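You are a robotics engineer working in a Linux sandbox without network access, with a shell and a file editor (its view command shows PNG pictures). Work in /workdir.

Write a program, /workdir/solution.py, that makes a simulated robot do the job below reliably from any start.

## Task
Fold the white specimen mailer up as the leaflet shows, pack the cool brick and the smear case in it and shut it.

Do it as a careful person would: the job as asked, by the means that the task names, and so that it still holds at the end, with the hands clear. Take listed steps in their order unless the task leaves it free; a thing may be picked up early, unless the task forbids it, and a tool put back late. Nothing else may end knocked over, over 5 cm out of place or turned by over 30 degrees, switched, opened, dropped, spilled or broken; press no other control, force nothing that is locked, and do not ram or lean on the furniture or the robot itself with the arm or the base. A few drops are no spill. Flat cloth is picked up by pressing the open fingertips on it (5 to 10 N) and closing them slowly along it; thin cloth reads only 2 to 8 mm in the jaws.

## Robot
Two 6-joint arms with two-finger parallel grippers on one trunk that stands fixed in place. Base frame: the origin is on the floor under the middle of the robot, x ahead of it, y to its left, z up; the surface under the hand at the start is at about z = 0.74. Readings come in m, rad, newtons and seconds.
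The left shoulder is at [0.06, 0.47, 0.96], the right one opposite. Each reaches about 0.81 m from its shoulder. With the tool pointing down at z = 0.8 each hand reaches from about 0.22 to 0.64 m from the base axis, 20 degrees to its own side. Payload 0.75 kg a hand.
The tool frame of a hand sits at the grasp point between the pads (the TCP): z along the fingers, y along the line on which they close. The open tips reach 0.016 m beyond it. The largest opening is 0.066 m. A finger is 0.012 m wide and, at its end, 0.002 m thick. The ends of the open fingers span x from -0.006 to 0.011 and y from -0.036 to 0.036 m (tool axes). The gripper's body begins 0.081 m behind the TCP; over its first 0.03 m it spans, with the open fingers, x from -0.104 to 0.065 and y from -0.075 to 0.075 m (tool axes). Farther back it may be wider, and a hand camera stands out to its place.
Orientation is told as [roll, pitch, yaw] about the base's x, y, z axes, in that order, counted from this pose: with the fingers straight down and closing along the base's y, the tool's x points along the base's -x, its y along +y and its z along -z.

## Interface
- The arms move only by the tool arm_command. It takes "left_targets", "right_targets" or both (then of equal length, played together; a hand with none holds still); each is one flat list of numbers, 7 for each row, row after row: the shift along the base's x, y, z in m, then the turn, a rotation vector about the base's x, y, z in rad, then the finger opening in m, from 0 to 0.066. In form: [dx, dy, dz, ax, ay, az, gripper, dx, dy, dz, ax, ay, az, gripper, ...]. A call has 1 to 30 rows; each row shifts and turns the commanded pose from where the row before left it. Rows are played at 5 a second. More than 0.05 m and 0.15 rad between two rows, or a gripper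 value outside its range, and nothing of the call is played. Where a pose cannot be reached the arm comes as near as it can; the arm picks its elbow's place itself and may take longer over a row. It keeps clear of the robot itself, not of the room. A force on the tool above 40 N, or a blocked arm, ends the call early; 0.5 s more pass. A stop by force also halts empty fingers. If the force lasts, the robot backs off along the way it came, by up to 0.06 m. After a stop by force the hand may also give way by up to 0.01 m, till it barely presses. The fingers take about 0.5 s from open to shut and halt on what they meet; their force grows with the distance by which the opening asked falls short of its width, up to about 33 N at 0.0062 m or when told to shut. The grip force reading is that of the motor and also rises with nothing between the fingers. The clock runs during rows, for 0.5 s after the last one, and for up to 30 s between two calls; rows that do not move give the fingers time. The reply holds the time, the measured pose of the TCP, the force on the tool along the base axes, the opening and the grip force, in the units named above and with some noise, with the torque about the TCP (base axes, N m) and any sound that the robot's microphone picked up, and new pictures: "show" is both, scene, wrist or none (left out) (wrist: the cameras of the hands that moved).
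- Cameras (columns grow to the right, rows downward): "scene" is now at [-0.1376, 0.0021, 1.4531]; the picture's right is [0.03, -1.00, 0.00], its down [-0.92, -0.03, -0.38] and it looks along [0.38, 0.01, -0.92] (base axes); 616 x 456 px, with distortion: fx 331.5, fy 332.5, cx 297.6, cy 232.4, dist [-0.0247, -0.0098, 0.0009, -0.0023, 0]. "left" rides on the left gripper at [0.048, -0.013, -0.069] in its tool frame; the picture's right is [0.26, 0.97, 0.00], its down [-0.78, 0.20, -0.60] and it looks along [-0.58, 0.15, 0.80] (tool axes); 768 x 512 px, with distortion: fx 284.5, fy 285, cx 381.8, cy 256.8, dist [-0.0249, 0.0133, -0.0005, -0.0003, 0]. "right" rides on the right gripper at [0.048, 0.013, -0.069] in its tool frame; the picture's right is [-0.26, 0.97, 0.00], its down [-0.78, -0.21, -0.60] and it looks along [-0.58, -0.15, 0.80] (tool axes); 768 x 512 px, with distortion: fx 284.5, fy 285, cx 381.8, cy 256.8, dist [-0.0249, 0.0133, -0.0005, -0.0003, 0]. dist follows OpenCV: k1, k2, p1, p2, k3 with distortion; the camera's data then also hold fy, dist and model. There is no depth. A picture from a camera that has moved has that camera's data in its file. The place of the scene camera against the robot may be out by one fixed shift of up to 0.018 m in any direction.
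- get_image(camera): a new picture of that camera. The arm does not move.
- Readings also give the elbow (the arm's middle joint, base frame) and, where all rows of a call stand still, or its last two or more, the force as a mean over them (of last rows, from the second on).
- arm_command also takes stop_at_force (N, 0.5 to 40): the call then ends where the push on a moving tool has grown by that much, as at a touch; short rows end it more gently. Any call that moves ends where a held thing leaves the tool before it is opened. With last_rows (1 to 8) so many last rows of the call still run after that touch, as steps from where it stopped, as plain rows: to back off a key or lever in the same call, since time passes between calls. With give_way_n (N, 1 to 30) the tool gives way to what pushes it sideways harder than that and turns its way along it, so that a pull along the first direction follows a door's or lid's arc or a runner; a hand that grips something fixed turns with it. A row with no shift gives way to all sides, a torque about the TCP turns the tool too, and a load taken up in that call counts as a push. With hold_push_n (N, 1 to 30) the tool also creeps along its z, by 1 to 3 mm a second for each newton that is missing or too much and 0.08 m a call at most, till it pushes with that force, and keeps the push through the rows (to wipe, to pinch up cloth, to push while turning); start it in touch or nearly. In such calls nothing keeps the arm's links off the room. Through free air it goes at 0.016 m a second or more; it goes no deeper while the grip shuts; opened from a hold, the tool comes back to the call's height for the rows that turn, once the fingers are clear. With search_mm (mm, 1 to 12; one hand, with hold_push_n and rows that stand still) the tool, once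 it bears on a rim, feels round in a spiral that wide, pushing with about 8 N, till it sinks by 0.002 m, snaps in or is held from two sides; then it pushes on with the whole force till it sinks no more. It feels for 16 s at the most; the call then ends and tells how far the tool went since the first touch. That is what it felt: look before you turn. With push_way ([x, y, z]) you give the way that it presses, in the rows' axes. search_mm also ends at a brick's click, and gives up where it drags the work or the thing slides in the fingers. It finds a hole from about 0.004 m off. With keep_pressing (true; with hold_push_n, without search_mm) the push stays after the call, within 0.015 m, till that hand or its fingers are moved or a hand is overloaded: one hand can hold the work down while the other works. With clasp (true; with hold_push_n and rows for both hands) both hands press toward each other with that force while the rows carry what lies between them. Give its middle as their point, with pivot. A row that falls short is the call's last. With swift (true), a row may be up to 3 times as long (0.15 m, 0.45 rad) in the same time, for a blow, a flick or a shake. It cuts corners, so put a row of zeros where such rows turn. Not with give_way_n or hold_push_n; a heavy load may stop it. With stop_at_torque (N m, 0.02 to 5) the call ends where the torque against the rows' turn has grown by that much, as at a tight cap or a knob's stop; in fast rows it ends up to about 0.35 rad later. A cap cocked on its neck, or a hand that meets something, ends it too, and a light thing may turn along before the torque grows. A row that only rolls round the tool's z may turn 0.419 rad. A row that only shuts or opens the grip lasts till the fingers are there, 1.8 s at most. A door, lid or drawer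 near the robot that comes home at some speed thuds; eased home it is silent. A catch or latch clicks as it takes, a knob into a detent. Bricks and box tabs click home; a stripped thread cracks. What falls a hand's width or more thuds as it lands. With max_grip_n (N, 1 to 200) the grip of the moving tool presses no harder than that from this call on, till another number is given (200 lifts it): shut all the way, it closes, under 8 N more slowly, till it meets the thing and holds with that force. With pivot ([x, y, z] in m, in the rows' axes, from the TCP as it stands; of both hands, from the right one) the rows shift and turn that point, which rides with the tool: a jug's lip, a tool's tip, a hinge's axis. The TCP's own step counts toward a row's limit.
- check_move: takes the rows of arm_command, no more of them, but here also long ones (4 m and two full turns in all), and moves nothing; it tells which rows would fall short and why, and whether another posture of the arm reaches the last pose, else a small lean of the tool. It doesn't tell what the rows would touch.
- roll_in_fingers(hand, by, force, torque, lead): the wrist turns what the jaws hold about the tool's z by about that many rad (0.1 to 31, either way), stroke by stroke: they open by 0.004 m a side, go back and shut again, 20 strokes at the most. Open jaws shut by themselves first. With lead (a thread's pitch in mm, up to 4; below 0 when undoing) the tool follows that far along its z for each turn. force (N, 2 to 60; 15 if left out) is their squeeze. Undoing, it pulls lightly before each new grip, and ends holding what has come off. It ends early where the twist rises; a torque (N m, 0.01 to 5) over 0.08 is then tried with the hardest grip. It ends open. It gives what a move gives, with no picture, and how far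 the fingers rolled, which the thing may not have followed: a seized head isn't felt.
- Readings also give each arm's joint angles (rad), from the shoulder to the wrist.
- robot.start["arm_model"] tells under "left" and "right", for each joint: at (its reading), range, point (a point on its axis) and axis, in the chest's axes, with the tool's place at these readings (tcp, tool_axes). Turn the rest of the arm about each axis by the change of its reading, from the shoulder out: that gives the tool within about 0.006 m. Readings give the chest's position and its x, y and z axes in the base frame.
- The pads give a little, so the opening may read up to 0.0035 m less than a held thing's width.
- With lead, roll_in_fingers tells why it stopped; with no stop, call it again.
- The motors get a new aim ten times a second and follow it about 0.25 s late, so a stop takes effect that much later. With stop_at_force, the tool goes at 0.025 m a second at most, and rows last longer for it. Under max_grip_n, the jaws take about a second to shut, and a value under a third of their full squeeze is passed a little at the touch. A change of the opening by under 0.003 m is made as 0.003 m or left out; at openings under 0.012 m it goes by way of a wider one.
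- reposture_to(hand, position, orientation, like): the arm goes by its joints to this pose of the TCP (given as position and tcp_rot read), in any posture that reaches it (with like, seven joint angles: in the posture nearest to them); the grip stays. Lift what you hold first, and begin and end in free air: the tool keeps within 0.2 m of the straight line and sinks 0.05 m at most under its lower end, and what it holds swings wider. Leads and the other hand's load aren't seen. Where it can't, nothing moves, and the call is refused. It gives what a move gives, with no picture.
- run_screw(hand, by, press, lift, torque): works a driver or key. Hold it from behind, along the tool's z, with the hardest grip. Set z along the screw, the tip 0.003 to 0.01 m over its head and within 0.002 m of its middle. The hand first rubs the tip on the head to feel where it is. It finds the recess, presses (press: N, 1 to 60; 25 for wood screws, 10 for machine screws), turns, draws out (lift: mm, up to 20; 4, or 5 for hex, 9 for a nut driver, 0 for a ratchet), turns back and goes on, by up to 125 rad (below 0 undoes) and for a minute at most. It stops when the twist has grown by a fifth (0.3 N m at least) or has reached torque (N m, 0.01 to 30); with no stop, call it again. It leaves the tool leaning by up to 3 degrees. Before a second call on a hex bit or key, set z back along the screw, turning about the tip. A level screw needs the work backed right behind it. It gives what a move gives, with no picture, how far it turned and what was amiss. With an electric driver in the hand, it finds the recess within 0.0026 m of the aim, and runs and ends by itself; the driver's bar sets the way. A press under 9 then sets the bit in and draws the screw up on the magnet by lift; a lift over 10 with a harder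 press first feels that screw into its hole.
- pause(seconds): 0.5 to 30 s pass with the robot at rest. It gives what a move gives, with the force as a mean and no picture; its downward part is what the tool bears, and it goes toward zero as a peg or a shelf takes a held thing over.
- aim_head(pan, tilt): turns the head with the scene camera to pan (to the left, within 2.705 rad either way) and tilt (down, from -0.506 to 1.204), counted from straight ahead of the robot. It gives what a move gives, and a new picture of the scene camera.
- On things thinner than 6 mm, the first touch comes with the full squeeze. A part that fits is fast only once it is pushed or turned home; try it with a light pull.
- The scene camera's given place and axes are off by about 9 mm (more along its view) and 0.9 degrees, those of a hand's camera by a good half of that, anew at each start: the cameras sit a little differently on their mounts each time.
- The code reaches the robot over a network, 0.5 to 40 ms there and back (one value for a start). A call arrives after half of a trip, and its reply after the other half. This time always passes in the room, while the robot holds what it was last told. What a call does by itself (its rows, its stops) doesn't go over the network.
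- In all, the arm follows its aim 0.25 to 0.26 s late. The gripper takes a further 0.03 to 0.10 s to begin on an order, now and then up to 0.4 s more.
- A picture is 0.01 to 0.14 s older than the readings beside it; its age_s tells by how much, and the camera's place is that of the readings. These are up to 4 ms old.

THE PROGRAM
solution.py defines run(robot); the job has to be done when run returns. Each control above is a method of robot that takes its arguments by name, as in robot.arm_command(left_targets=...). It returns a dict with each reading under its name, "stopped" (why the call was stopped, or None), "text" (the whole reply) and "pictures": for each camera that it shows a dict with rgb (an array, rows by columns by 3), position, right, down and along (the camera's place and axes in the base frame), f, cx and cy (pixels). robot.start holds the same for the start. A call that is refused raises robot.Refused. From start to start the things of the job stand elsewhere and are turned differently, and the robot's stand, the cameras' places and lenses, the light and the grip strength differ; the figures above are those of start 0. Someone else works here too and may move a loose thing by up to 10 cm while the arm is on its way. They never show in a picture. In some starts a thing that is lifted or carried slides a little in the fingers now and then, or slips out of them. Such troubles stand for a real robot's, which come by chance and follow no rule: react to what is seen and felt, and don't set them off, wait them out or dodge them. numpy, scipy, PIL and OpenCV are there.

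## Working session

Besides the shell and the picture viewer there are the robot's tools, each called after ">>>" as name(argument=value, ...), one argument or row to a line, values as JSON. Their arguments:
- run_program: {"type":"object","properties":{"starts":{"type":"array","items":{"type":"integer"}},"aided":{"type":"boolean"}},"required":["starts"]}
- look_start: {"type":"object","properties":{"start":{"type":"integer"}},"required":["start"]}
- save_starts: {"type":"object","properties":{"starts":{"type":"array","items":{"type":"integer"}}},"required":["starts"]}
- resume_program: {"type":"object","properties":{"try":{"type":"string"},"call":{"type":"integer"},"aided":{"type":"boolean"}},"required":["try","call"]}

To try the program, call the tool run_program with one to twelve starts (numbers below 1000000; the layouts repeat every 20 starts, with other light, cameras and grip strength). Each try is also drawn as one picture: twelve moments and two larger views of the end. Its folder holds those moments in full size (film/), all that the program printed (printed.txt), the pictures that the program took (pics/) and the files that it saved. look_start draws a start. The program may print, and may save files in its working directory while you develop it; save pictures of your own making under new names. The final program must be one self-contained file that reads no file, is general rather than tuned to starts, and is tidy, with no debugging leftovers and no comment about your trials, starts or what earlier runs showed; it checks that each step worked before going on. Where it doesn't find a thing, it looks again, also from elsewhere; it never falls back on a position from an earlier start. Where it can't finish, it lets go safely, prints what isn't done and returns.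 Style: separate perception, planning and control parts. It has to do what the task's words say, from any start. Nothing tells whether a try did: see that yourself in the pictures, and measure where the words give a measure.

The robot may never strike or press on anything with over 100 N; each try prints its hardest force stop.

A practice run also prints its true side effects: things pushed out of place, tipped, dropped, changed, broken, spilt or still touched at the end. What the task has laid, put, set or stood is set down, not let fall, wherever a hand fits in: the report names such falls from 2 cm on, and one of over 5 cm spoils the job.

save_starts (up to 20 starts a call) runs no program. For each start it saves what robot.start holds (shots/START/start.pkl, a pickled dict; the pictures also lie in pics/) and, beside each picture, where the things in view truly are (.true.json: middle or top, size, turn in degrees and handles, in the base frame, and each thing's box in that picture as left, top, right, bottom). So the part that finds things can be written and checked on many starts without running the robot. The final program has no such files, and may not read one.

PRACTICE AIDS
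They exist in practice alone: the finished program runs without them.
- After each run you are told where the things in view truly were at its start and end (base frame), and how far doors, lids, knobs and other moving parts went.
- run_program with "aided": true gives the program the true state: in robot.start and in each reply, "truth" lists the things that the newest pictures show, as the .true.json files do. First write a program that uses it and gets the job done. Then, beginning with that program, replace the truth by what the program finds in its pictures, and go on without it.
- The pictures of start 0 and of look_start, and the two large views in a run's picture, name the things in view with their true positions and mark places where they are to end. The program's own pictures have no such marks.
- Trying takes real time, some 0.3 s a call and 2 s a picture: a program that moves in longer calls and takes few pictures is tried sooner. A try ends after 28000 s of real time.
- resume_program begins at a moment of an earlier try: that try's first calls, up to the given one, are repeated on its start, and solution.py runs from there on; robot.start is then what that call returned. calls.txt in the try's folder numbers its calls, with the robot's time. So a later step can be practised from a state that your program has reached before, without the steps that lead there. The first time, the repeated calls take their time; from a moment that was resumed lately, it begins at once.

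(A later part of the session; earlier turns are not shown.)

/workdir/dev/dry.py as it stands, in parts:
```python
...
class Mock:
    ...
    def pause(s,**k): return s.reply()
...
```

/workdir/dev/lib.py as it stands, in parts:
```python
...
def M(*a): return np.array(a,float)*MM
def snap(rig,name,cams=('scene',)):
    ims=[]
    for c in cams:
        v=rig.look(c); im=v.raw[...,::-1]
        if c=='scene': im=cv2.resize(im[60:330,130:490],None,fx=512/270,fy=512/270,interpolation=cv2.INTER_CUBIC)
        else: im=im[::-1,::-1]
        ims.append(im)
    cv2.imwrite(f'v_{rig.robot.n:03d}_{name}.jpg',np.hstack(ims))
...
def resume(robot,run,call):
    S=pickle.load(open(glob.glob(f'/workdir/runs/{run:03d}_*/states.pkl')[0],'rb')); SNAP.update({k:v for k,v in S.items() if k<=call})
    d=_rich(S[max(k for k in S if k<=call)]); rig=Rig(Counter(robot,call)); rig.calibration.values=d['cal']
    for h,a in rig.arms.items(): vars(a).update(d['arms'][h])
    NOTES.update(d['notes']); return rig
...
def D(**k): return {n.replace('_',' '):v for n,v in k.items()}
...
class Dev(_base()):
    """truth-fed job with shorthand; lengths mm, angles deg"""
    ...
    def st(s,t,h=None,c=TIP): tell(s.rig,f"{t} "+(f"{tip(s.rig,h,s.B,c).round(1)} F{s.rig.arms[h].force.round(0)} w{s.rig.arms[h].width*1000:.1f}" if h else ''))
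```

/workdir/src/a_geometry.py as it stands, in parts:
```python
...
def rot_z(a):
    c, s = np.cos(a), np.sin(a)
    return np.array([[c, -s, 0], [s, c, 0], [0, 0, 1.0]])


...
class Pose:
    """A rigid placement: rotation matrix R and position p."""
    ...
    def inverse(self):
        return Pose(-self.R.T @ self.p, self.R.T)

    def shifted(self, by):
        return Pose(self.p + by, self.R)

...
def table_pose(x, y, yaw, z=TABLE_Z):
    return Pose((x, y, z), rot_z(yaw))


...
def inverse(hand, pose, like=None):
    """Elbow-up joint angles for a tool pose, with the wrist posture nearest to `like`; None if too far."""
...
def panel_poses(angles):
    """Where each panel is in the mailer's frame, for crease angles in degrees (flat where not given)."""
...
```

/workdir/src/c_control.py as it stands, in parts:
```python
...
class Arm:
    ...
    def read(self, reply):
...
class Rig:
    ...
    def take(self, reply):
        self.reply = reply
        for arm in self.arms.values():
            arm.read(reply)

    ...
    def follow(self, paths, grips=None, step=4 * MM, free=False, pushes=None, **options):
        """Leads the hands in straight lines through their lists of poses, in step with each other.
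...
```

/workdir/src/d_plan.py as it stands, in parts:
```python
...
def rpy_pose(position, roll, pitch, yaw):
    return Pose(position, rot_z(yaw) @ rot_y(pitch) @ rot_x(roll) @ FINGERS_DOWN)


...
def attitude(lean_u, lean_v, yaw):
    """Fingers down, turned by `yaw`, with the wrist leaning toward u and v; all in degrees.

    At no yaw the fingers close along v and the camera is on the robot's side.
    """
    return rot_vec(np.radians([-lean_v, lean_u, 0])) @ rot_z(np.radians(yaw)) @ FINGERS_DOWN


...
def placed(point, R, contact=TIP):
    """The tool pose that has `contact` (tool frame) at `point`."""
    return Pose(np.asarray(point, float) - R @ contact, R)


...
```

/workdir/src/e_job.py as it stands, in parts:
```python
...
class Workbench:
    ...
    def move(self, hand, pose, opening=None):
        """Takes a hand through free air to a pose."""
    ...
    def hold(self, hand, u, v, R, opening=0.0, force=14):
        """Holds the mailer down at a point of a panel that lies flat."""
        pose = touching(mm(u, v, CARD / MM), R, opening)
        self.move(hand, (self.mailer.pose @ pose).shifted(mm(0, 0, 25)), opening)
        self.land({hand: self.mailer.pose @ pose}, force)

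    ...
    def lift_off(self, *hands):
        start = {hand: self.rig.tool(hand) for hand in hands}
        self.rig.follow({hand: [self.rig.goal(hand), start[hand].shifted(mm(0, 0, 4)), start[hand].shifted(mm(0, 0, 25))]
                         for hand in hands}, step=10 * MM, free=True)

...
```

```bash
cd /workdir; cat src/e_job.py dev/lib.py dev/dry.py dev/clear.py dev/sheet.py
```

```text
# ======================================================================================
# The job
# ======================================================================================

PRYING_PLACE = (0.305, 0.02, np.radians(-15))
FOLDING_PLACE = (0.425, 0.0, 0.0)


class Workbench:
    """The rig together with what is known of the things on the table, and the basic moves."""

    def __init__(self, rig):
        self.rig = rig
        self.mailer = None
        self.items = [Item("cool brick", mm(100, 52, 16)), Item("smear case", mm(84, 40, 16))]

    def room(self, hand):
        things = [thing for thing in [self.mailer, *self.items] if thing is not None and thing.pose is not None]
        points = np.vstack([np.zeros((0, 3))] + [thing.points() for thing in things])
        other = OTHER[hand]
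        return Room(hand, points, self.rig.joints(other), self.rig.arms[other].width)

    def move(self, hand, pose, opening=None):
        """Takes a hand through free air to a pose."""
        arm = self.rig.arms[hand]
        opening = arm.grip if opening is None else opening
        end = inverse(hand, pose)
        if end is None or joint_margin(end) < 0.04:
            raise Unfinished(f"the {hand} hand cannot reach {np.round(pose.p, 3)}")
        path = plan_transit(self.room(hand), self.rig.joints(hand), end, max(opening, arm.width))
        if not self.rig.swing(hand, path, opening):
            raise Unfinished(f"the {hand} hand was stopped on its way")

    def slide(self, hand, *shifts, opening=None):
        """Shifts a hand in straight lines through free air, each shift counted from where it is now."""
        start = self.rig.goal(hand)
        self.rig.follow({hand: [start.shifted(shift) for shift in shifts]},
                        None if opening is None else {hand: opening}, step=12 * MM, free=True)

    def land(self, poses, force):
        """Sets fingertips down from just above and presses with them."""
        self.rig.follow({hand: [pose.shifted(mm(0, 0, 5))] for hand, pose in poses.items()}, step=6 * MM, free=True)
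        self.rig.follow({hand: [pose] * 3 for hand, pose in poses.items()}, step=2 * MM,
                        pushes={hand: [(0, 0, -1), (0, 0, -force / 2), (0, 0, -force)] for hand in poses})

    def hold(self, hand, u, v, R, opening=0.0, force=14):
        """Holds the mailer down at a point of a panel that lies flat."""
        pose = touching(mm(u, v, CARD / MM), R, opening)
        self.move(hand, (self.mailer.pose @ pose).shifted(mm(0, 0, 25)), opening)
        self.land({hand: self.mailer.pose @ pose}, force)

    def brace(self, hand, push, force=14):
        """What a holding hand must push with to stay put against the other's push: its arm is soft sideways."""
        sideways = unit(np.cross((0, 0, 1), self.rig.goal(hand).p - shoulder(hand)))
        return -0.45 * (push @ sideways) * sideways + (0, 0, -force)

    def lift_off(self, *hands):
        start = {hand: self.rig.tool(hand) for hand in hands}
        self.rig.follow({hand: [self.rig.goal(hand), start[hand].shifted(mm(0, 0, 4)), start[hand].shifted(mm(0, 0, 25))]
                         for hand in hands}, step=10 * MM, free=True)

    # ---- loose things ----

    def grasp_pose(self, hand, pose, near_yaw, lean=(0, 0)):
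        """The hand over an item at `pose`, closing across it, turned as near to `near_yaw` (degrees) as can be."""
        yaw = near_yaw + (np.degrees(yaw_of(pose)) - near_yaw + 90) % 180 - 90
        return touching(np.array([*pose.p[:2], pose.p[2] + 4 * MM]), attitude(*lean, yaw), OPEN)

    def pick(self, hand, item, near_yaw):
        rig = self.rig
        self.move(hand, self.grasp_pose(hand, item.pose, near_yaw).shifted(mm(0, 0, 70)), OPEN)
        self.find(item, hand)
        grasp = self.grasp_pose(hand, item.pose, near_yaw)
        rig.follow({hand: [grasp.shifted(mm(0, 0, 25))]}, step=12 * MM, free=True)
        rig.follow({hand: [grasp]}, step=5 * MM, free=True)
        rig.grip({hand: 0.0}, rows=2, max_grip_n=14)
        held, item.pose = rig.tool(hand).inverse() @ item.pose, None
        self.slide(hand, mm(0, 0, 60))
        return held

    def put(self, hand, item, held, pose):
        rig = self.rig
        goal = pose @ held.inverse()
        self.move(hand, goal.shifted(mm(0, 0, 50)))
        rig.follow({hand: [goal.shifted(mm(0, 0, 6))]}, step=10 * MM, free=True)
        rig.follow({hand: [goal]}, step=2 * MM)
        rig.grip({hand: OPEN}, rows=3, max_grip_n=200)
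        item.pose = pose
        self.slide(hand, mm(0, 0, 50))

    def set_aside(self, item):
        hand = "left" if item.pose.p[1] > 0 else "right"
        held = self.pick(hand, item, 0)
        turn = np.round(yaw_of(self.rig.tool(hand) @ held) / np.pi) * np.pi
        self.put(hand, item, held, table_pose(0.36, 0.47 * SIDE[hand], turn))

    # ---- the mailer ----

    def drag(self, place):
        """Drags the mailer to a place with a fingertip of each hand on its side flaps."""
        rig = self.rig
        spots = {hand: touching(mm(30, 125 * s, CARD / MM), attitude(8, 15 * s, 90 * s)) for hand, s in SIDE.items()}
        for _ in range(4):
            start, goal = self.mailer.pose, table_pose(*place, self.mailer.pose.p[2])
            distance, turn = start.gap(goal)
            if distance < 8 * MM and turn < 0.05:
                return
            for hand in HANDS:
                self.move(hand, (start @ spots[hand]).shifted(mm(0, 0, 25)), 0.0)
            self.land({hand: start @ spots[hand] for hand in HANDS}, 7)
            pull = {hand: 3 * unit((goal @ spots[hand]).p - (start @ spots[hand]).p) for hand in HANDS}
            rig.follow({hand: [start.toward(goal, share) @ spots[hand] for share in (0.02, 0.33, 0.66, 1, 1)] for hand in HANDS},
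                       step=5 * MM, pushes={hand: [pull[hand] + (0, 0, -7)] * 4 + [(0, 0, -4)] for hand in HANDS})
            self.lift_off(*HANDS)
            self.mailer.pose = goal
            self.measure()
import glob,pickle,json
for _f in sorted(glob.glob('/workdir/src/[a-y]_*.py')): exec(compile(open(_f).read(),_f,'exec'))
np.set_printoptions(precision=2,suppress=True,linewidth=200)
def mkview(cam,r,pic=None):
    pic=pic or r['pictures'][cam]
    if cam=='scene': return View(cam,pic)
    tool=Pose(r[cam+'_position'],Rotation.from_euler('xyz',r[cam+'_tcp_rot']).as_matrix()@FINGERS_DOWN)
    qm=np.array(r[cam+'_joint angles'])[[0,1,3,4,5,6]]; q=inverse(cam,tool,qm)
    if q is None or abs(q-qm).max()>0.01: q=qm
    return View(cam,pic,q,tool)
NAMES={'front wall':'front','back wall':'back','tuck flap':'tuck','lid':'lid'}
for _s in HANDS:
    for a,b in (('front ear','front ear'),('back ear','back ear'),('lid wing','wing'),('outer wall','outer'),('wall top','top'),('inner wall','inner')): NAMES[f'{_s} {a}']=f'{_s} {b}'
def truth(reply):
    ang={};other={}
    for t in reply.get('truth',[]):
        n=t['name'].replace('white specimen mailer','').strip()
        if 'now' in t: ang[NAMES[n]]=t['now']
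        else: other[n or 'box']=t
    return ang,other
def short(n): return ''.join(w[0] for w in n.split()).upper() if ' ' in n else n
def tell(rig,tag=''):
    ang,o=truth(rig.reply); b=o.get('box',{})
    extra=[l for l in rig.reply['text'].split('\n') if not l.startswith(('time_s','left_','right_','chest','head')) and 'joints allow' not in l]
    print(f"#{rig.robot.n} {tag}",' '.join(f'{short(k)}={v:.1f}' for k,v in sorted(ang.items()) if abs(v)>0.9),f'n{len(ang)}',[round(x*1000) for x in b.get('centre',[])],b.get('yaw'),b.get('tilt') or '',*extra)
class Counter:
    def __init__(s,r,n=0): s._r=r; s.n=n; s.start=r.start; s.Refused=r.Refused
    def __getattr__(s,k):
        f=getattr(s._r,k)
        def g(**kw): s.n+=1; return f(**kw)
        return g
def save(rig,name,**kw):
    r=rig.robot; rig.robot=None; rep=rig.reply; rig.reply=None
    d=dict(arms={h:dict(vars(a),aim=(a.aim.p,a.aim.R),reading=None) for h,a in rig.arms.items()},cal=rig.calibration.values,n=r.n,kw={k:(('Pose',v.p,v.R) if isinstance(v,Pose) else v) for k,v in kw.items()})
    pickle.dump(d,open(name+'.pkl','wb')); rig.robot=r; rig.reply=rep; print('saved',name,'at call',r.n)
def load(robot,path):
    d=pickle.load(open(path,'rb')); rig=Rig(Counter(robot,d['n'])); rig.calibration.values=d['cal']
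    for h,a in rig.arms.items():
        v=d['arms'][h]; a.aim=Pose(*v['aim']); a.grip=v['grip']; a.sense=v['sense']
    return rig,{k:(Pose(*v[1:]) if isinstance(v,tuple) and v[0]=='Pose' else v) for k,v in d['kw'].items()}
def tip(rig,h,box,c=TIP): return (box.inverse()@rig.tool(h)@c)*1000
def M(*a): return np.array(a,float)*MM
def snap(rig,name,cams=('scene',)):
    ims=[]
    for c in cams:
        v=rig.look(c); im=v.raw[...,::-1]
        if c=='scene': im=cv2.resize(im[60:330,130:490],None,fx=512/270,fy=512/270,interpolation=cv2.INTER_CUBIC)
        else: im=im[::-1,::-1]
        ims.append(im)
    cv2.imwrite(f'v_{rig.robot.n:03d}_{name}.jpg',np.hstack(ims))
import copy
SNAP={}; NOTES={}
def _plain(v):
    if isinstance(v,Pose): return ('Pose',v.p.copy(),v.R.copy())
    if isinstance(v,dict): return {k:_plain(x) for k,x in v.items()}
    return copy.deepcopy(v)
def _rich(v):
    if isinstance(v,tuple) and len(v)==3 and isinstance(v[0],str) and v[0]=='Pose': return Pose(*v[1:])
    if isinstance(v,dict): return {k:_rich(x) for k,x in v.items()}
    return v
def _snap(rig):
    if not hasattr(rig.robot,'n'): return
    SNAP[rig.robot.n]=_plain(dict(arms={h:dict(aim=a.aim,grip=a.grip,sense=a.sense,goal=a.goal,turning_point=a.turning_point,push=a.push) for h,a in rig.arms.items()},cal=rig.calibration.values,notes={k:(v() if callable(v) else v) for k,v in NOTES.items()}))
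def _wrap(name):
    f=getattr(Rig,name)
    def g(self,*a,**k):
        _snap(self)
        try: return f(self,*a,**k)
        finally: _snap(self)
    setattr(Rig,name,g)
for _n in ('play','grip','look'): _wrap(_n)
import atexit; atexit.register(lambda: SNAP and pickle.dump(SNAP,open('states.pkl','wb')))
def resume(robot,run,call):
    S=pickle.load(open(glob.glob(f'/workdir/runs/{run:03d}_*/states.pkl')[0],'rb')); SNAP.update({k:v for k,v in S.items() if k<=call})
    d=_rich(S[max(k for k in S if k<=call)]); rig=Rig(Counter(robot,call)); rig.calibration.values=d['cal']
    for h,a in rig.arms.items(): vars(a).update(d['arms'][h])
    NOTES.update(d['notes']); return rig
def true_box(rig):
    """Box pose from truth (yaw from panel centres where there are some)."""
    ang,o=truth(rig.reply); b=o['box']; c=np.array(b['centre']); yaw=np.radians(b['yaw']+90)
    return table_pose(c[0],c[1],yaw)
def ang(rig): return truth(rig.reply)[0]
def D(**k): return {n.replace('_',' '):v for n,v in k.items()}
def press(rig,h,pose,force,grip=None):
    g=None if grip is None else {h:grip}
    rig.follow({h:[pose.shifted((0,0,0.02))]},g,step=0.02,free=True)
    rig.follow({h:[pose.shifted((0,0,0.005))]},step=0.004,free=True)
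    rig.follow({h:[pose]},step=0.002,pushes={h:(0,0,-1)})
    at=Pose((*pose.p[:2],rig.tool(h).p[2]),pose.R)
    rig.follow({h:[pose]*2},pushes={h:[(0,0,-force/2),(0,0,-force)]})
    return at
def tipdown(pt,R,w=0): 
    c=lowest_corner(R,w); P=placed(pt,R,TIP); return P.shifted((0,0,pt[2]-(P@c)[2]))
def look_truth(rig): rig.look('scene')
LOG=[]
_send=Rig.send
def _logged(self,rows,options):
    ok=_send(self,rows,options)
    r=self.reply
    LOG.append(dict(n=getattr(self.robot,'n',0),moved=list(rows),opt=options,ok=ok,t=r['time_s'],**{h:dict(aim=(a.aim.p,a.aim.R),q=a.joints.copy(),F=np.array(r.get(h+'_mean force',r[h+'_contact_force'])),T=np.array(r[h+'_torque']),sense=a.sense.copy()) for h,a in self.arms.items()}))
    return ok
Rig.send=_logged
atexit.register(lambda: LOG and pickle.dump(LOG,open('log.pkl','wb')))
def TB(rig,look=True):
    """true box pose, refined from panel pivots"""
    if look: rig.look('scene')
    a,o=truth(rig.reply); b=o['box']; yaw=np.radians(b['yaw']+90); src=[(0,0)]; dst=[b['centre'][:2]]
    for t in rig.reply['truth']:
        n=NAMES.get(t['name'].replace('white specimen mailer','').strip())
        if n and PANELS[n].parent=='base': src.append(PANELS[n].pivot[:2]); dst.append(t['pivot'][:2])
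    src=np.array(src,float); dst=np.array(dst)
    f=lambda x: np.r_[((src@rot_z(x[2])[:2,:2].T+x[:2]-dst)/0.0003).ravel(),(x[2]-yaw)/0.005]
    x=least_squares(f,[*b['centre'][:2],yaw]).x
    return table_pose(x[0]+0.0015,x[1],x[2],0.7404)
exec(open('/workdir/dev/clear.py').read())

def _base():
    return globals().get('Job',Workbench)
class Dev(_base()):
    """truth-fed job with shorthand; lengths mm, angles deg"""
    def __init__(s,rig):
        super().__init__(rig)
        s.mailer=Mailer(NOTES.get('B'),NOTES.get('A')); NOTES['B']=lambda:s.mailer.pose; NOTES['A']=lambda:s.mailer.angles
        for it in s.items: it.pose=NOTES.get(it.name); NOTES[it.name]=lambda it=it:it.pose
        s.keep=NOTES.get('keep',{}); NOTES['keep']=lambda:s.keep
    B=property(lambda s:s.mailer.pose)
    def measure(s,*creases,cams=()):
        s.mailer.pose=TB(s.rig); s.mailer.angles.update(ang(s.rig))
        for c in cams: s.rig.look(c); s.mailer.angles.update(ang(s.rig))
        print('box',(s.B.p[:2]*1000).round(1),round(np.degrees(yaw_of(s.B)),1),*[f'{short(c)}={s.mailer.angles[c]:.0f}' for c in creases]); return s.B
    see=measure
    def find(s,item,cam='scene'):
        s.rig.look(cam); t=truth(s.rig.reply)[1][item.name]; item.pose=table_pose(*t['centre'][:2],np.radians(t['yaw']),t['foot_top_z'][0])
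    def st(s,t,h=None,c=TIP): tell(s.rig,f"{t} "+(f"{tip(s.rig,h,s.B,c).round(1)} F{s.rig.arms[h].force.round(0)} w{s.rig.arms[h].width*1000:.1f}" if h else ''))
"""dry run of solution.py on a kinematic stand-in: python3 dev/dry.py"""
import os,sys,time; os.makedirs('/tmp/dry',exist_ok=True); os.chdir('/tmp/dry')
G={'__name__':'dry'}; exec(compile(open(sys.argv[1] if len(sys.argv)>1 else '/workdir/solution.py').read(),'solution.py','exec'),G); globals().update({k:v for k,v in G.items() if k!='__name__'})
class Mock:
    class Refused(Exception): pass
    def __init__(s): s.pose={h:parked(h) for h in HANDS}; s.w={h:OPEN for h in HANDS}; s.q={h:None for h in HANDS}; s.t=0; s.start=s.reply()
    def reply(s,**k):
        r=dict(time_s=s.t,stopped=None,text='',truth=[],pictures={},**k)
        for h in HANDS:
            q=inverse(h,s.pose[h],s.q[h]); s.q[h]=q
            r.update({h+'_position':s.pose[h].p,h+'_tcp_rot':Rotation.from_matrix(s.pose[h].R@FINGERS_DOWN).as_euler('xyz'),h+'_joint angles':np.insert(q,2,0),h+'_width':max(s.w[h],0.002),h+'_contact_force':np.zeros(3),h+'_torque':np.zeros(3),h+'_grip_force':0})
        return r
    def arm_command(s,**k):
        for h in HANDS:
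            for row in np.reshape(k.get(h+'_targets',[]),(-1,7)):
                assert np.linalg.norm(row[:3])<=0.05 and np.linalg.norm(row[3:6])<=0.15
                s.pose[h]=Pose(s.pose[h].p+row[:3],rot_vec(row[3:6])@s.pose[h].R); s.w[h]=row[6]
        s.t+=1; return s.reply()
    def pause(s,**k): return s.reply()
    def aim_head(s,**k): return s.reply()
m=Mock()
Arm.SAG=Arm.DRAG=Arm.DRAG_BY_LOAD=np.zeros(6); Arm.STIFFNESS=np.full(6,1e9)
def adopt(rig):
    for h,a in rig.arms.items():
        m.pose[h]=a.aim; m.w[h]=a.grip; m.q[h]=None
    rig.take(m.reply())
    for a in rig.arms.values(): a.restart()
_res,_load=G['resume'],G['load']
def resume2(*a): rig=_res(*a); adopt(rig); return rig
def load2(*a): rig,k=_load(*a); adopt(rig); return rig,k
G['resume'],G['load']=resume2,load2
G['snap']=G['tell']=lambda *a,**k:None
def meas(s,*a,**k):
    if s.mailer.pose is None: s.mailer.pose=table_pose(0.3375,0.004,0.04,0.7404)
    return s.mailer.pose
Dev.measure=Dev.see=meas; Dev.st=lambda *a,**k:None
def find(s,it,cam=None):
    if it.pose is None: it.pose={'cool brick':table_pose(0.305,0.377,np.radians(-115)),'smear case':table_pose(0.434,-0.285,np.radians(118))}[it.name]
Dev.find=find; Rig.look=lambda s,c:None
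_play=Rig.play
def play(s,paths,grips=None,*a,**k):
    import traceback
    where=[f'{f.name}:{f.lineno}' for f in traceback.extract_stack() if 'solution' in f.filename or 'job' in f.filename][-2:]
    for h,p in paths.items():
        g=np.broadcast_to((grips or {}).get(h,s.arms[h].grip),len(p)); q=np.array(p); msg=[]
        if q[:,4].min()<0.22: msg.append(f'pitch {q[:,4].min():.2f}')
        if min(map(joint_margin,q))<0.1: msg.append(f'margin {min(map(joint_margin,q)):.2f} {q[np.argmin(list(map(joint_margin,q)))]}')
        far=max(np.linalg.norm(forward(h,x)@(0,0,-0.2)-shoulder(h)) for x in q)
        if far>0.585: msg.append(f'reach {far:.3f}')
        o=OTHER[h]; og=[]
        for i,(x,w) in enumerate(zip(q,g)):
            T=forward(h,x); S=T@np.vstack([b.skin for b in hand_solids(h,round(w*1000))[2:]]); A=hand_skin(h,T,w)
            oq=paths[o][min(i,len(paths[o])-1)] if o in paths else s.joints(o); L=forward(o,oq).inverse()@A
            og.append((S[:,2].min()-0.74,np.maximum(A[:,0]-PLATFORM_FRONT,A[:,2]-PLATFORM_TOP).min(),((LEAFLET_FOOT-A[:,0])*0.87+(A[:,2]-0.74)*0.48).min(),min(b.distances(L).min() for b in hand_solids(o,round(s.arms[o].grip*1000)))-0.012))
        for n,v in zip(('table','platform','leaflet','hand'),np.min(og,0)):
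            if v<0.007: msg.append(f'{n} {v*1000:.0f}')
        if msg: print('  !',where,h,*msg)
    return _play(s,paths,grips,*a,**k)
Rig.play=play
t=time.time(); G['run'](m); print('dry ok',m.t,'calls',round(time.time()-t,1),'s')
"""Offline clearance checks (mm)."""
from scipy.spatial import ConvexHull
from functools import lru_cache
def _box(x,y,z): return np.array([(a,b,c) for a in x for b in y for c in z],float)
def _part(P):
    h=ConvexHull(P); eq=np.unique(h.equations.round(6),axis=0)
    E={tuple(sorted((s[i],s[(i+1)%3]))) for s in h.simplices for i in range(3)}
    pts=np.vstack([P[a]+np.linspace(0,1,int(np.linalg.norm(P[a]-P[b])/12)+2)[:,None]*(P[b]-P[a]) for a,b in E])
    return eq,P[h.vertices],np.unique(pts.round(1),axis=0)
@lru_cache(None)
def hand_parts(hand,w):
    h=w/2; parts={}
    for s,n in ((1,'f+'),(-1,'f-')):
        P=np.vstack([_box((-2,9),(h,h+2),(16.5,)),_box((-17,17),(h,h+20),(-20,)),_box((-24,25),(h,h+30),(-40,)),_box((-25,25),(h,h+40),(-81,))])*(1,s,1)
        parts[n]=_part(P)
    parts['body']=_part(_box((-35,22),(-75,75),(-81,-120)))
    parts['lump']=_part(np.vstack([_box((-120,-57),(-21,21),(-87,-135)),_box((-30,),(-21,21),(-100,-135))]))
    c=-13*SIDE[hand]
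    parts['cam']=_part(np.vstack([_box((36,65),(c-16,c+16),(-62,-110)),_box((20,),(c-16,c+16),(-81,-110))]))
    parts['wrist']=_part(_box((-38,38),(-38,38),(-120,-235)))
    return parts
def _cloud(panel):
    o=panel.outline*1000; lo,hi=o.min(0),o.max(0)
    g=np.stack(np.meshgrid(np.arange(lo[0]+3,hi[0],9),np.arange(lo[1]+3,hi[1],9)),-1).reshape(-1,2); g=g[inside_polygon(o,g)]
    rim=np.vstack([a+np.linspace(0,1,int(np.linalg.norm(b-a)/4)+2)[:,None]*(b-a) for a,b in zip(o,np.roll(o,-1,0))])
    P=np.vstack([g,rim]); return np.c_[P,np.full(len(P),1.4)]
CLOUD={n:_cloud(p) for n,p in PANELS.items()}
_names=np.concatenate([[n]*len(c) for n,c in CLOUD.items()])
def box_cloud(angles):
    P=panel_poses(angles); return np.vstack([c@P[n].R.T+P[n].p*1000 for n,c in CLOUD.items()])
def _mm(pose): return Pose(pose.p*1000,pose.R)
def gaps(hand,pose,w,cloud,X,touch=(),other=None,yaw=0,floor_ok=True):
    """pose in the box frame; returns {label: gap mm}. touch: panels the fingers may touch."""
    T=_mm(pose); L=T.inverse()@cloud; out={}
    near=np.linalg.norm(L-(0,0,-90),axis=1)<200; L=L[near]; N=_names[near]
    B=table_pose(X*1000,0,np.radians(yaw),740)
    for n,(eq,V,S) in hand_parts(hand,round(w)).items():
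        d=(L@eq[:,:3].T+eq[:,3]).max(1)-1.4
        if n[0]=='f': d=np.where(np.isin(N,touch),99,d)
        if len(d): k=d.argmin(); out[f'{n}/{short(N[k])}']=d[k]
        W=B@(T@S)
        if not(n[0]=='f' and floor_ok): out[f'{n}/table']=W[:,2].min()-740
        out[f'{n}/platform']=np.maximum(W[:,0]-186,W[:,2]-833).min()-15
        if other:
            O=_mm(other[1]).inverse()@T; Q=O@S
            out[f'{n}/hand']=min((Q@e[:,:3].T+e[:,3]).max(1).min() for e,_,_ in hand_parts(OTHER[hand],round(other[2])).values())-10
    q=inverse(hand,table_pose(X,0,np.radians(yaw))@pose)
    if q is None: out['reach']=-50
    else:
        wr=(table_pose(X,0,np.radians(yaw))@pose)@np.array([0,0,-0.2])
        out['reach']=(0.585-np.linalg.norm(wr-shoulder(hand)))*1000+10; out['joints']=(joint_margin(q)-0.15)*100+10; out['sing']=(q[4]-0.25)*100+10
    return out
def worst(g,k=3): return ' '.join(f'{n}={v:.0f}' for n,v in sorted(g.items(),key=lambda e:e[1])[:k])
def draw(items,angles,name='/tmp/a.png',scale=1.3):
    """items: list of (hand,pose,w). Three views."""
    ims=[]; P=panel_poses(angles)
    for ax in (lambda p:(-p[:,1],-p[:,0]+60),lambda p:(p[:,0]-40,-p[:,2]+130),lambda p:(-p[:,1],-p[:,2]+130)):
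        im=np.full((int(440*scale),int(480*scale),3),255,np.uint8)
        def px(p): a,b=ax(p); return np.int32(np.c_[a+240,b+220]*scale)
        for n,pn in PANELS.items(): cv2.polylines(im,[px(1000*(P[n]@np.c_[pn.outline,np.full(len(pn.outline),CARD/2)]))],True,(0,0,0),1)
        for hand,pose,w in items:
            for n,(eq,V,S) in hand_parts(hand,round(w)).items(): cv2.polylines(im,[cv2.convexHull(px(_mm(pose)@V))],True,(200,0,0) if hand=='left' else (0,0,200),1)
        ims.append(im)
    cv2.imwrite(name,np.hstack(ims))
import sys,glob,cv2,numpy as np,os
run=sys.argv[1] if len(sys.argv)>1 and sys.argv[1]!='-' else sorted(glob.glob('/workdir/runs/*'),key=os.path.getmtime)[-1]
fs=sorted(glob.glob(run+'/v_*.jpg'),key=lambda f:int(os.path.basename(f).split('_')[1]))
if len(sys.argv)>2: a,b=map(int,sys.argv[2].split(':')); fs=fs[a:b]
ims=[]
for f in fs:
    im=cv2.imread(f); cv2.putText(im,os.path.basename(f)[2:-4],(5,30),0,1,(0,255,255),2); ims.append(im)
W=max(i.shape[1] for i in ims); ims=[cv2.copyMakeBorder(i,0,0,0,W-i.shape[1],0) for i in ims]
best=max(range(1,7),key=lambda c:min(1700/(c*W),1300/(512*-(-len(ims)//c))))
while len(ims)%best: ims.append(ims[0]*0)
S=np.vstack([np.hstack(ims[i:i+best]) for i in range(0,len(ims),best)]); k=min(1,1700/S.shape[1],1300/S.shape[0])
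cv2.imwrite('/tmp/a.png',cv2.resize(S,None,fx=k,fy=k,interpolation=cv2.INTER_AREA)); print(run,len(fs))
```

```bash
cd /workdir; cat src/b_perception.py; cat src_old1/e_job.py | head -120; ls runs/042_start12; cat runs/042_start12/printed.txt
```

```text
# ======================================================================================
# Perception
# ======================================================================================

class View:
    """One picture with its lens, and the pose of its camera as read and as now believed."""

    def __init__(self, camera, picture, joints=None, tool=None):
        self.camera, self.joints = camera, joints
        self.focal = np.array([picture["f"], picture.get("fy", picture["f"])], float)
        self.centre = np.array([picture["cx"], picture["cy"]], float)
        self.dist = np.array(picture.get("dist", np.zeros(5)), float)
        axes = np.array([picture["right"], picture["down"], picture["along"]], float).T
        self.read = Pose(picture["position"], Rotation.from_matrix(axes).as_matrix())
        self.mount = None if tool is None else tool.inverse() @ self.read
        self.pose = self.read
        self.raw = np.asarray(picture["rgb"])

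    @property
    def rgb(self):
        return cv2.GaussianBlur(self.raw.astype(np.float32), (0, 0), 0.7)

    def project(self, points, pose=None):
        pose = pose or self.pose
        local = (points - pose.p) @ pose.R
        depth = np.maximum(local[..., 2], 1e-3)
        x, y = local[..., 0] / depth, local[..., 1] / depth
        k1, k2, p1, p2, k3 = self.dist
        r2 = np.minimum(x * x + y * y, 3.0)
        radial = 1 + r2 * (k1 + r2 * (k2 + r2 * k3))
        bent = np.stack([x * radial + 2 * p1 * x * y + p2 * (r2 + 2 * x * x),
                         y * radial + p1 * (r2 + 2 * y * y) + 2 * p2 * x * y], -1)
        return bent * self.focal + self.centre

    def rays(self, pixels):
        lens = np.array([[self.focal[0], 0, self.centre[0]], [0, self.focal[1], self.centre[1]], [0, 0, 1]])
        flat = cv2.undistortPoints(np.asarray(pixels, float).reshape(-1, 1, 2), lens, self.dist)[:, 0]
        return np.c_[flat, np.ones(len(flat))] @ self.pose.R.T

    def on_level(self, pixels, z):
        rays = self.rays(pixels)
        return self.pose.p + rays * ((z - self.pose.p[2]) / rays[:, 2])[:, None]

    def top_view(self, frame, us, vs, height):
        """The picture as laid on a plane of `frame`; rows run along u, columns along v."""
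        u, v = np.meshgrid(us, vs, indexing="ij")
        return sample(self.rgb, self.project(frame @ np.stack([u, v, np.full_like(u, height)], -1)))


def sample(image, pixels):
    grid = np.clip(pixels, -50, 5000).astype(np.float32)
    return cv2.remap(image, grid[..., 0], grid[..., 1], cv2.INTER_LINEAR, borderMode=cv2.BORDER_CONSTANT)


def warmth(rgb):
    """Red against blue: about 0 on card, clearly negative on the table, whatever the shade."""
    return np.log((rgb[..., 0] + 6) / (rgb[..., 2] + 6))


def card_or_table(rgb):
    """+1 where a top view shows card, -1 where it shows the table, 0 elsewhere."""
    grey, warm = rgb.mean(-1), warmth(rgb)
    lit = grey > 0.42 * np.percentile(grey, 97)
    if lit.sum() < 50:
        return np.zeros(grey.shape, np.float32)
    cold, white = np.percentile(warm[lit], 15), np.median(warm[rgb[..., 0] >= np.percentile(rgb[..., 0], 96)])
    split = (cold + white) / 2
    return (lit * np.where(warm > split, 1.0 * (warm < white + 0.2), -1.0)).astype(np.float32)


def match_blank(view, frame, reach, turns, scales=(1.0,)):
    """Best match of the flat blank's shape near `frame`: (score, shift u, shift v, turn, scale)."""
    cell, half = 4 * MM, 0.32
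    grid = np.arange(-half - reach, half + reach, cell)
    seen = card_or_table(view.top_view(frame, grid, grid, CARD))
    size = int(2 * half / cell)
    best = (-np.inf,)
    for scale in scales:
        for turn in turns:
            shape = np.zeros((size, size), np.uint8)
            for panel in PANELS.values():
                corners = (panel.outline @ rot_z(turn)[:2, :2].T * scale + half) / cell
                cv2.fillPoly(shape, [np.round(corners[:, ::-1] * 16).astype(np.int32)], 1, shift=4)
            template = 2 * shape.astype(np.float32) - cv2.dilate(shape, np.ones((11, 11), np.uint8))
            _, top, _, (column, row) = cv2.minMaxLoc(cv2.matchTemplate(seen, template, cv2.TM_CCORR))
            score = top / np.abs(template).sum() * scale
            if score > best[0]:
                best = (score, row * cell - reach, column * cell - reach, turn, scale)
    return best


def rim_samples(step=4 * MM):
    """Points along the free rim of each panel in the flat blank, with the outward direction."""
    samples = {}
    for name, panel in PANELS.items():
        found = []
        for a, b in zip(panel.outline, np.roll(panel.outline, -1, 0)):
            length = np.linalg.norm(b - a)
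            if length < 9 * MM:
                continue
            count = max(1, int((length - 3 * MM) / step))
            along = (b - a) / length
            for distance in 1.5 * MM + (np.arange(count) + 0.5) / count * (length - 3 * MM):
                found.append(np.r_[a + distance * along, along[1], -along[0]])
        samples[name] = np.array(found).reshape(-1, 4)
    return samples


def flat_rim():
    """The flat blank's outer rim: points on its upper face, and outward directions."""
    rim = np.vstack(list(rim_samples().values()))
    covered = np.zeros(len(rim), bool)
    for panel in PANELS.values():
        covered |= inside_polygon(panel.outline, rim[:, :2] + 6 * MM * rim[:, 2:])
    rim = rim[~covered]
    return np.c_[rim[:, :2], np.full(len(rim), CARD)], np.c_[rim[:, 2:], np.zeros(len(rim))]


FLAT_RIM, FLAT_OUTWARD = flat_rim()


def image_normals(view, points, along, outward, pose=None):
    """Pixels of edge points and the edge's outward unit normal in the picture."""
    pixels = view.project(points, pose)
    tangent = view.project(points + MM * along, pose) - pixels
    normals = tangent[:, ::-1] * (1, -1) / (np.linalg.norm(tangent, axis=1, keepdims=True) + 1e-9)
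    sense = np.sign(((view.project(points + MM * outward, pose) - pixels) * normals).sum(1))
    return pixels, normals * sense[:, None]


def strongest_step(strength, allowed, offsets, radius):
    """For each row of a profile, the offset of its best allowed peak, and that peak's height."""
    rows = np.arange(len(strength))
    peaks = np.zeros(strength.shape, bool)
    peaks[:, 1:-1] = (strength[:, 1:-1] >= strength[:, :-2]) & (strength[:, 1:-1] >= strength[:, 2:])
    score = strength * (peaks & allowed) * np.exp(-0.5 * (offsets / radius) ** 2)
    k = np.clip(score.argmax(1), 1, len(offsets) - 2)
    a, b, c = strength[rows, k - 1], strength[rows, k], strength[rows, k + 1]
    fine = np.clip(0.5 * (a - c) / np.minimum(a - 2 * b + c, -1e-3), -1, 1)
    return offsets[k] + fine * (offsets[1] - offsets[0]), b * (score[rows, k] > 0)


def card_edges(rgb, pixels, normals, radius):
    """Finds the step from card to table along each normal: the pixels, and which were found."""
    offsets = np.arange(-radius - 5, radius + 5.01, 0.5)
    profile = sample(rgb, pixels[:, None] + offsets[None, :, None] * normals[:, None])
    inner, outer = profile[:, 4:-16], profile[:, 20:]
    strength = profile[:, 9:-11, 0] - profile[:, 11:-9, 0]
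    allowed = ((warmth(inner) - warmth(outer) > 0.2) & (inner[..., 0] > 1.25 * outer[..., 0])
               & (outer[..., 2] > 0.42 * inner[..., 2]))
    offset, height = strongest_step(strength, allowed, offsets[10:-10], radius)
    return pixels + offset[:, None] * normals, height > 5


class Sighting:
    """The flat blank's rim as found in one view, and the camera's pose against the blank."""

    def __init__(self, view, blank):
        self.view = view
        _, du, dv, turn, scale = match_blank(view, blank, 0.12, np.radians(np.arange(-9, 9.1, 3)), (0.93, 1.0, 1.07))
        relative = (blank @ table_pose(du, dv, turn, 0)).inverse() @ view.pose
        self.camera = Pose(relative.p / scale, relative.R)
        rgb, along = view.rgb, np.cross((0, 0, 1), FLAT_OUTWARD)
        for radius in (20, 12, 8, 5, 3, 3):
            pixels, normals = image_normals(view, FLAT_RIM, along, FLAT_OUTWARD, self.camera)
            found, ok = card_edges(rgb, pixels, normals, radius)
            self.points, self.pixels, self.normals = FLAT_RIM[ok], found[ok], normals[ok]
            fit = least_squares(
                lambda x: np.r_[self.misfit(self.camera @ nudge(x)), radius * x[:3], 10 * radius * x[3:]],
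                np.zeros(6), loss="cauchy", f_scale=max(0.4, radius / 6), x_scale=0.01, max_nfev=15)
            self.camera = self.camera @ nudge(fit.x)
        misfit = self.misfit(self.camera)
        close = np.abs(misfit) < 0.7
        self.good = close.sum() > max(90, 0.75 * len(misfit))
        slopes = np.array([(self.misfit(self.camera @ nudge(1e-5 * e)) - misfit)[close] / 1e-5 for e in np.eye(6)])
        doubt = np.linalg.inv(slopes @ slopes.T / 0.7 ** 2 + np.eye(6)) + np.diag([0.0012] * 3 + [0.0003] * 3) ** 2
        self.weights = np.linalg.cholesky(np.linalg.inv(doubt)).T

    def misfit(self, camera):
        return ((self.view.project(self.points, camera) - self.pixels) * self.normals).sum(1)

    def disagreement(self, camera):
        """How far another camera pose is from the sighted one, in units of what is to be expected."""
        change = self.camera.inverse() @ camera
        return self.weights @ np.r_[cv2.Rodrigues(change.R)[0][:, 0], change.p]


class Calibration:
    """What the readings miss: each arm's joint offsets, and how each camera sits on its mount."""

    SPREAD = np.r_[[0.03, 0.015, 0.015, 0.06, 0.06, 0.06], [0.007] * 3, [0.004] * 3]

    def __init__(self):
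        self.values = {"left": np.zeros(12), "right": np.zeros(12), "scene": np.zeros(6)}

    def offsets(self, hand):
        return self.values[hand][:6]

    def camera_pose(self, view, values=None):
        own = (values or self.values)[view.camera]
        if view.camera == "scene":
            return view.read @ nudge(own)
        return forward(view.camera, view.joints + own[:6]) @ view.mount @ nudge(own[6:])

    def solve(self, sightings, blank):
        """Fits it all to sightings of the blank lying still: the blank's pose, and each sighting's strain."""
        def unpack(x):
            return {"left": x[:12], "right": x[12:24], "scene": x[24:30]}, blank @ table_pose(*x[30:34])

        def strains(x):
            values, pose = unpack(x)
            return np.array([s.disagreement(pose.inverse() @ self.camera_pose(s.view, values)) for s in sightings])

        spread = np.r_[self.SPREAD, self.SPREAD, [0.015] * 3, [0.012] * 3, 0.05, 0.05, 0.1, 0.0005]
        x, trust = np.zeros(len(spread)), np.ones(len(sightings))
        for _ in range(4):
            x = least_squares(lambda y: np.r_[(strains(y) * trust[:, None]).ravel(), y / spread], x,
                              x_scale=spread, max_nfev=8).x
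            strain = np.sqrt((strains(x) ** 2).mean(1))
            trust = 1 / np.sqrt(1 + (strain / 1.5) ** 2)
        self.values, pose = unpack(x)
        return pose, strain


# ======================================================================================
# The job
# ======================================================================================

def find_blank(view):
    middle = table_pose(0.35, 0, 0)
    score, du, dv, turn, _ = match_blank(view, middle, 0.3, np.radians(np.arange(-60, 61, 4)))
    return score, middle @ table_pose(du, dv, turn, 0)


def survey(rig):
    rig.travel({hand: parked(hand) for hand in HANDS})
    rig.take(rig.robot.aim_head(pan=0.0, tilt=0.95))
    view = rig.look("scene")
    score, blank = find_blank(view)
    sightings = [Sighting(view, blank)]
    for hand in HANDS:
        for pose in survey_poses(hand, blank):
            rig.travel({hand: pose})
            rig.grip({hand: OPEN}, rows=2)
            sightings.append(Sighting(rig.look(hand), blank))
        rig.travel({hand: parked(hand)})
    blank, strain = rig.calibration.solve([s for s in sightings if s.good], blank)
    print(score, [s.good for s in sightings], strain)
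    return blank
calls.txt
film
film.png
log.pkl
pics
printed.txt
solution.py
states.pkl
v_100_up.jpg
#78 in [-9.6 13.6  5.2] F[-2. -0. 26.] w0.0  n12 [310, 20, 741] -103.0 
#79 pried [ 186.  -109.1   71.8] F[12. -4.  1.] w65.9 back=11.1 lid=24.7 RW=11.9 n12 [309, 21, 741] -104.0 
box [310.7  20.6] -13.8
#81 off  lid=5.4 n12 [309, 21, 741] -104.0 
#84 low [ 179.3 -143.4    2.8] F[-2. -1.  2.] w65.9 lid=5.4 n12 [309, 21, 741] -104.0 
#85 under [ 182.  -126.7    2.2] F[-5. -5.  5.] w65.5 lid=6.5 n12 [309, 21, 741] -104.0 
#86 (5, 12, 5, 17, 25, 66) [ 171.2 -107.2   44.1] F[ 3. -0. -4.] w65.9 back=3.1 lid=10.3 RW=5.2 n12 [309, 21, 741] -104.0 
#87 (12, 15, 8, 20, 15, 66) [ 160.7 -107.6   65.7] F[ 2.  0. -5.] w65.9 back=8.8 lid=14.5 RW=10.8 n12 [309, 21, 741] -104.0 
#88 (20, 18, 10, 25, 8, 66) [ 147.8 -107.1   80.9] F[ 3. -2. -6.] w65.9 back=13.3 lid=17.8 RW=18.1 n12 [309, 21, 741] -104.0 
#89 (26, 18, 10, 30, 0, 26) [ 150.2 -109.8   78.8] F[-1. -3.  1.] w26.5 back=19.4 lid=21.6 RW=16.4 n12 [309, 21, 741] -104.0 
#90 (32, 16, 8, 30, 0, 8) [ 150.2 -110.9   79.7] F[-0. -2. -1.] w7.4 back=23.8 lid=21.9 RW=16.6 n12 [309, 21, 741] -104.0 
#91 pinch [ 151.4 -111.8   79.9] F[-1. -3.  1.] w2.0 back=26.6 lid=21.0 RW=9.6 n12 [309, 21, 741] -104.0 
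#92 (45, 10) [ 147.8 -112.4   87.4] F[ 1. -3. -0.] w2.0 back=39.5 lid=6.2 RW=2.9 n12 [309, 21, 741] -104.0 
#93 (55, 25) [ 133.5 -114.9   98.8] F[  6.   0. -10.] w3.5 back=53.3 lid=-5.4 RW=2.8 n12 [308, 20, 741] -104.0 
#94 (65, 30) [ 118.7 -114.8  108.8] F[ 6. -1. -9.] w3.9 back=64.2 lid=-10.6 RW=2.8 n12 [308, 20, 741] -104.0 
#95 (76, 30) [  97.4 -114.8  118.6] F[ 7. -2. -5.] w4.3 back=75.1 lid=-10.2 RW=2.4 n12 [308, 20, 741] -104.0 
#97 (60, 10) [ 122.8 -114.3  106.6] F[-2. -7.  3.] w2.0 back=57.4 RW=1.7 n12 [308, 20, 741] -104.0 
#98 (45, 0) [ 145.8 -111.8   90.3] F[-4. -6.  4.] w2.0 back=41.3 lid=7.3 RW=1.0 n12 [309, 21, 741] -104.0 
```

View /workdir/start0/pics/000_scene.png

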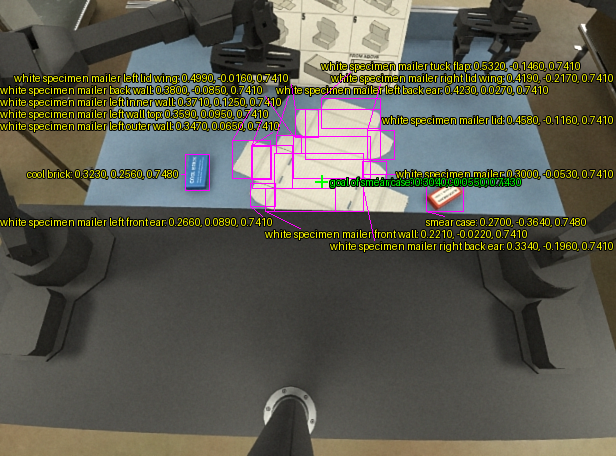

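View /workdir/runs/042_start12/v_100_up.jpg

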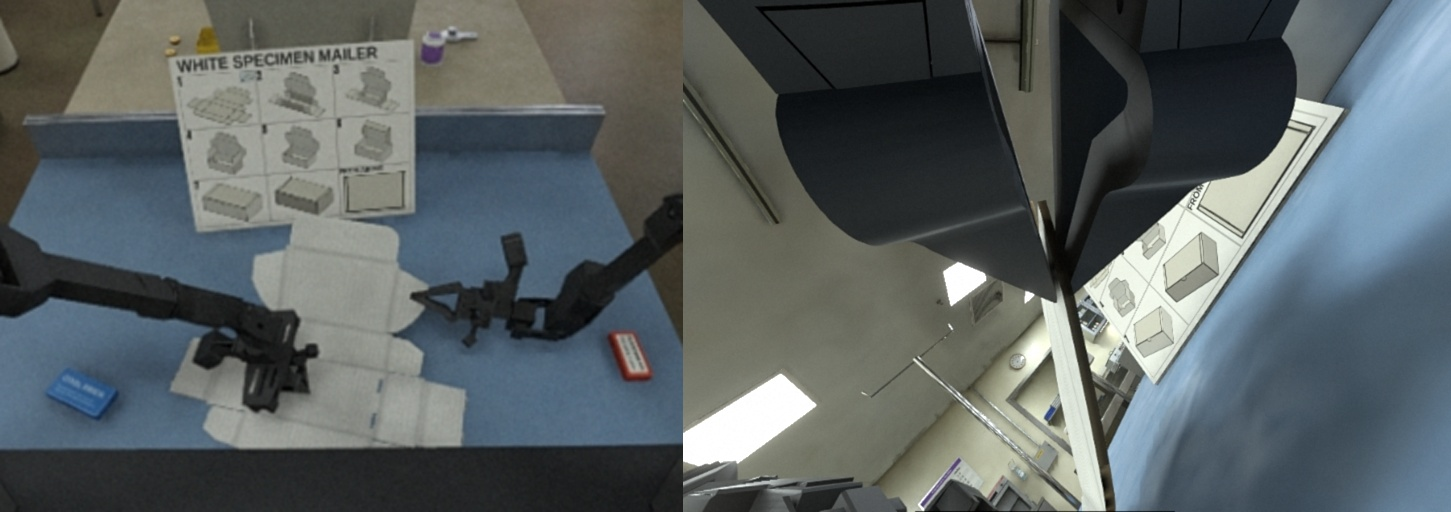

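```bash
cd /workdir; cat > solution.py <<'EOF'
exec(open('/workdir/dev/lib.py').read())
def run(robot):
    rig=resume(robot,42,98); d=Dev(rig); B=d.B
    d.mailer.angles.update(back=41,lid=6)
    def G(B,back,lid=6,wing=0,twist=0,front=0):
        T=B@panel_poses(D(front=front))['front'].inverse()@panel_poses(D(back=back,lid=lid,right_wing=wing))['right wing']@placed(M(178,-136.6,0),attitude(0,-90,0),M(3.5,-1.4,16.5-30))
        return Pose(T.p,T.R@rot_z(np.radians(twist)))
    d.lift_off('left'); d.st('off','right')
    d.move('left',rpy_pose((0.33,0.25,0.93),0,0,1.2))
    F=table_pose(*FOLDING_PLACE,B.p[2])
    rig.follow({'right':[G(B,44).shifted(M(0,0,2)),G(F,44).shifted(M(0,0,2)),G(F,44)]},step=0.008); d.mailer.pose=F
    B=d.see('back','lid'); d.st('carried','right')
    d.hold('left',-78,-20,attitude(-22,10,90)); B=d.see(); d.st('held','left')
    for f,tw in ((20,5),(45,8),(68,8)):
        rig.follow({'right':[G(B,46,front=x,twist=tw) for x in (f-10,f)]},step=0.008); d.st(f,'left')
    snap(rig,'up',('scene',))
    rig.take(rig.robot.pause(seconds=12))
    rig.follow({'right':[G(B,44,front=x) for x in (58,48,38)]},step=0.008); d.st(38,'left')
    d.lift_off('left'); d.st('off','left')
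    d.mailer.angles.update(front=38)
    d.move('left',rpy_pose((0.30,0.30,0.98),0,0,1.2))
    rig.follow({'right':[G(B,44,front=x) for x in (25,12,0)]},step=0.008); B=d.see('front','back','lid')
    snap(rig,'down',('scene',))
EOF
python3 dev/dry.py
```

```text
  ! ['run:11'] right margin 0.07 [ 0.28  1.15  1.12  1.76  1.36 -1.6 ] leaflet -6Traceback (most recent call last):
  File "/workdir/dev/dry.py", line 60, in <module>
    t=time.time(); G['run'](m); print('dry ok',m.t,'calls',round(time.time()-t,1),'s')
                   ~~~~~~~~^^^
  File "solution.py", line 13, in run
    d.hold('left',-78,-20,attitude(-22,10,90)); B=d.see(); d.st('held','left')
    ~~~~~~^^^^^^^^^^^^^^^^^^^^^^^^^^^^^^^^^^^^
  File "/workdir/src/e_job.py", line 51, in hold
    self.move(hand, (self.mailer.pose @ pose).shifted(mm(0, 0, 25)), opening)
    ~~~~~~~~~^^^^^^^^^^^^^^^^^^^^^^^^^^^^^^^^^^^^^^^^^^^^^^^^^^^^^^^^^^^^^^^^
  File "/workdir/src/e_job.py", line 31, in move
    raise Unfinished(f"the {hand} hand cannot reach {np.round(pose.p, 3)}")
dry.Unfinished: the left hand cannot reach [ 0.34 -0.01  0.78]
```

```bash
cd /workdir; sed -i 's/FOLDING_PLACE = (0.425, 0.0, 0.0)/FOLDING_PLACE = (0.41, 0.0, 0.0)/' src/e_job.py; sed -i 's/attitude(-22,10,90)/attitude(-22,10,-90)/; s/rpy_pose((0.33,0.25,0.93),0,0,1.2)/rpy_pose((0.30,0.20,0.92),0,0,-1.2)/; s/rpy_pose((0.30,0.30,0.98),0,0,1.2)/rpy_pose((0.30,0.30,0.98),0,0,-1.2)/' solution.py; python3 dev/dry.py
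```

```text
Traceback (most recent call last):
  File "/workdir/dev/dry.py", line 60, in <module>
    t=time.time(); G['run'](m); print('dry ok',m.t,'calls',round(time.time()-t,1),'s')
                   ~~~~~~~~^^^
  File "solution.py", line 15, in run
    rig.follow({'right':[G(B,46,front=x,twist=tw) for x in (f-10,f)]},step=0.008); d.st(f,'left')
    ~~~~~~~~~~^^^^^^^^^^^^^^^^^^^^^^^^^^^^^^^^^^^^^^^^^^^^^^^^^^^^^^^^^^^^^^^^^^^
  File "/workdir/src/c_control.py", line 186, in follow
    return self.play({hand: self.solve_path(hand, [row[0] for row in rows]) for hand, rows in dense.items()},
                            ~~~~~~~~~~~~~~~^^^^^^^^^^^^^^^^^^^^^^^^^^^^^^^^
  File "/workdir/src/c_control.py", line 112, in solve_path
    raise Unfinished(f"the {hand} hand cannot reach {np.round(pose.p, 3)}")
dry.Unfinished: the right hand cannot reach [ 0.34 -0.12  0.96]
```

```bash
cd /workdir; cat > /tmp/t.py <<'EOF'
exec(open('/workdir/dev/lib.py').read())
def G(B,back,lid=6,wing=0,twist=0,front=0,yaw=0):
    T=B@panel_poses(D(front=front))['front'].inverse()@panel_poses(D(back=back,lid=lid,right_wing=wing))['right wing']@placed(M(178,-136.6,0),attitude(0,-90,0),M(3.5,-1.4,16.5-30))
    return Pose(T.p,T.R@rot_z(np.radians(twist)))
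B=table_pose(0.41,0,0)
for f in (0,20,40,55,68): print(f,inverse('right',G(B,46,front=f,twist=8)))
for b,w in ((60,0),(90,0),(110,-10),(130,-20),(155,-30)): print(b,inverse('right',G(B,b,wing=w,twist=8)))
B=table_pose(*PRYING_PLACE)
for b,w in ((25,0),(45,0),(76,0),(90,0),(110,-10),(130,-20),(155,-30)): print(b,inverse('right',G(B,b,wing=w,twist=8)))
EOF
python3 /tmp/t.py
```

```text
0 [ 0.29  1.1   1.24  1.78  1.36 -1.56]
20 [ 0.32  0.84  1.55  1.81  1.35 -1.96]
40 [ 0.37  0.61  1.85  1.86  1.34 -2.39]
55 [ 0.42  0.47  2.07  1.92  1.34 -2.73]
68 [ 0.49  0.38  2.24  2.    1.34 -3.05]
60 [ 0.31  0.99  1.41  1.8   1.37 -1.87]
90 [ 0.35  0.83  1.73  1.87  1.38 -2.56]
110 [ 0.36  0.8   1.76  1.7   1.39 -2.87]
130 [0.4  0.74 1.82 1.56 1.28 3.11]
155 [0.5  0.65 1.99 1.58 1.   2.67]
25 [ 0.4   0.93  1.96  2.21  1.42 -1.78]
45 [ 0.45  0.8   2.1   2.26  1.42 -2.14]
76 [ 0.58  0.67  2.3   2.41  1.44 -2.74]
90 [ 0.67  0.65  2.37  2.5   1.47 -3.03]
110 [0.69 0.61 2.38 2.35 1.39 2.94]
130 [0.77 0.55 2.4  2.31 1.19 2.66]
155 [0.96 0.51 2.42 2.53 0.9  2.22]
```

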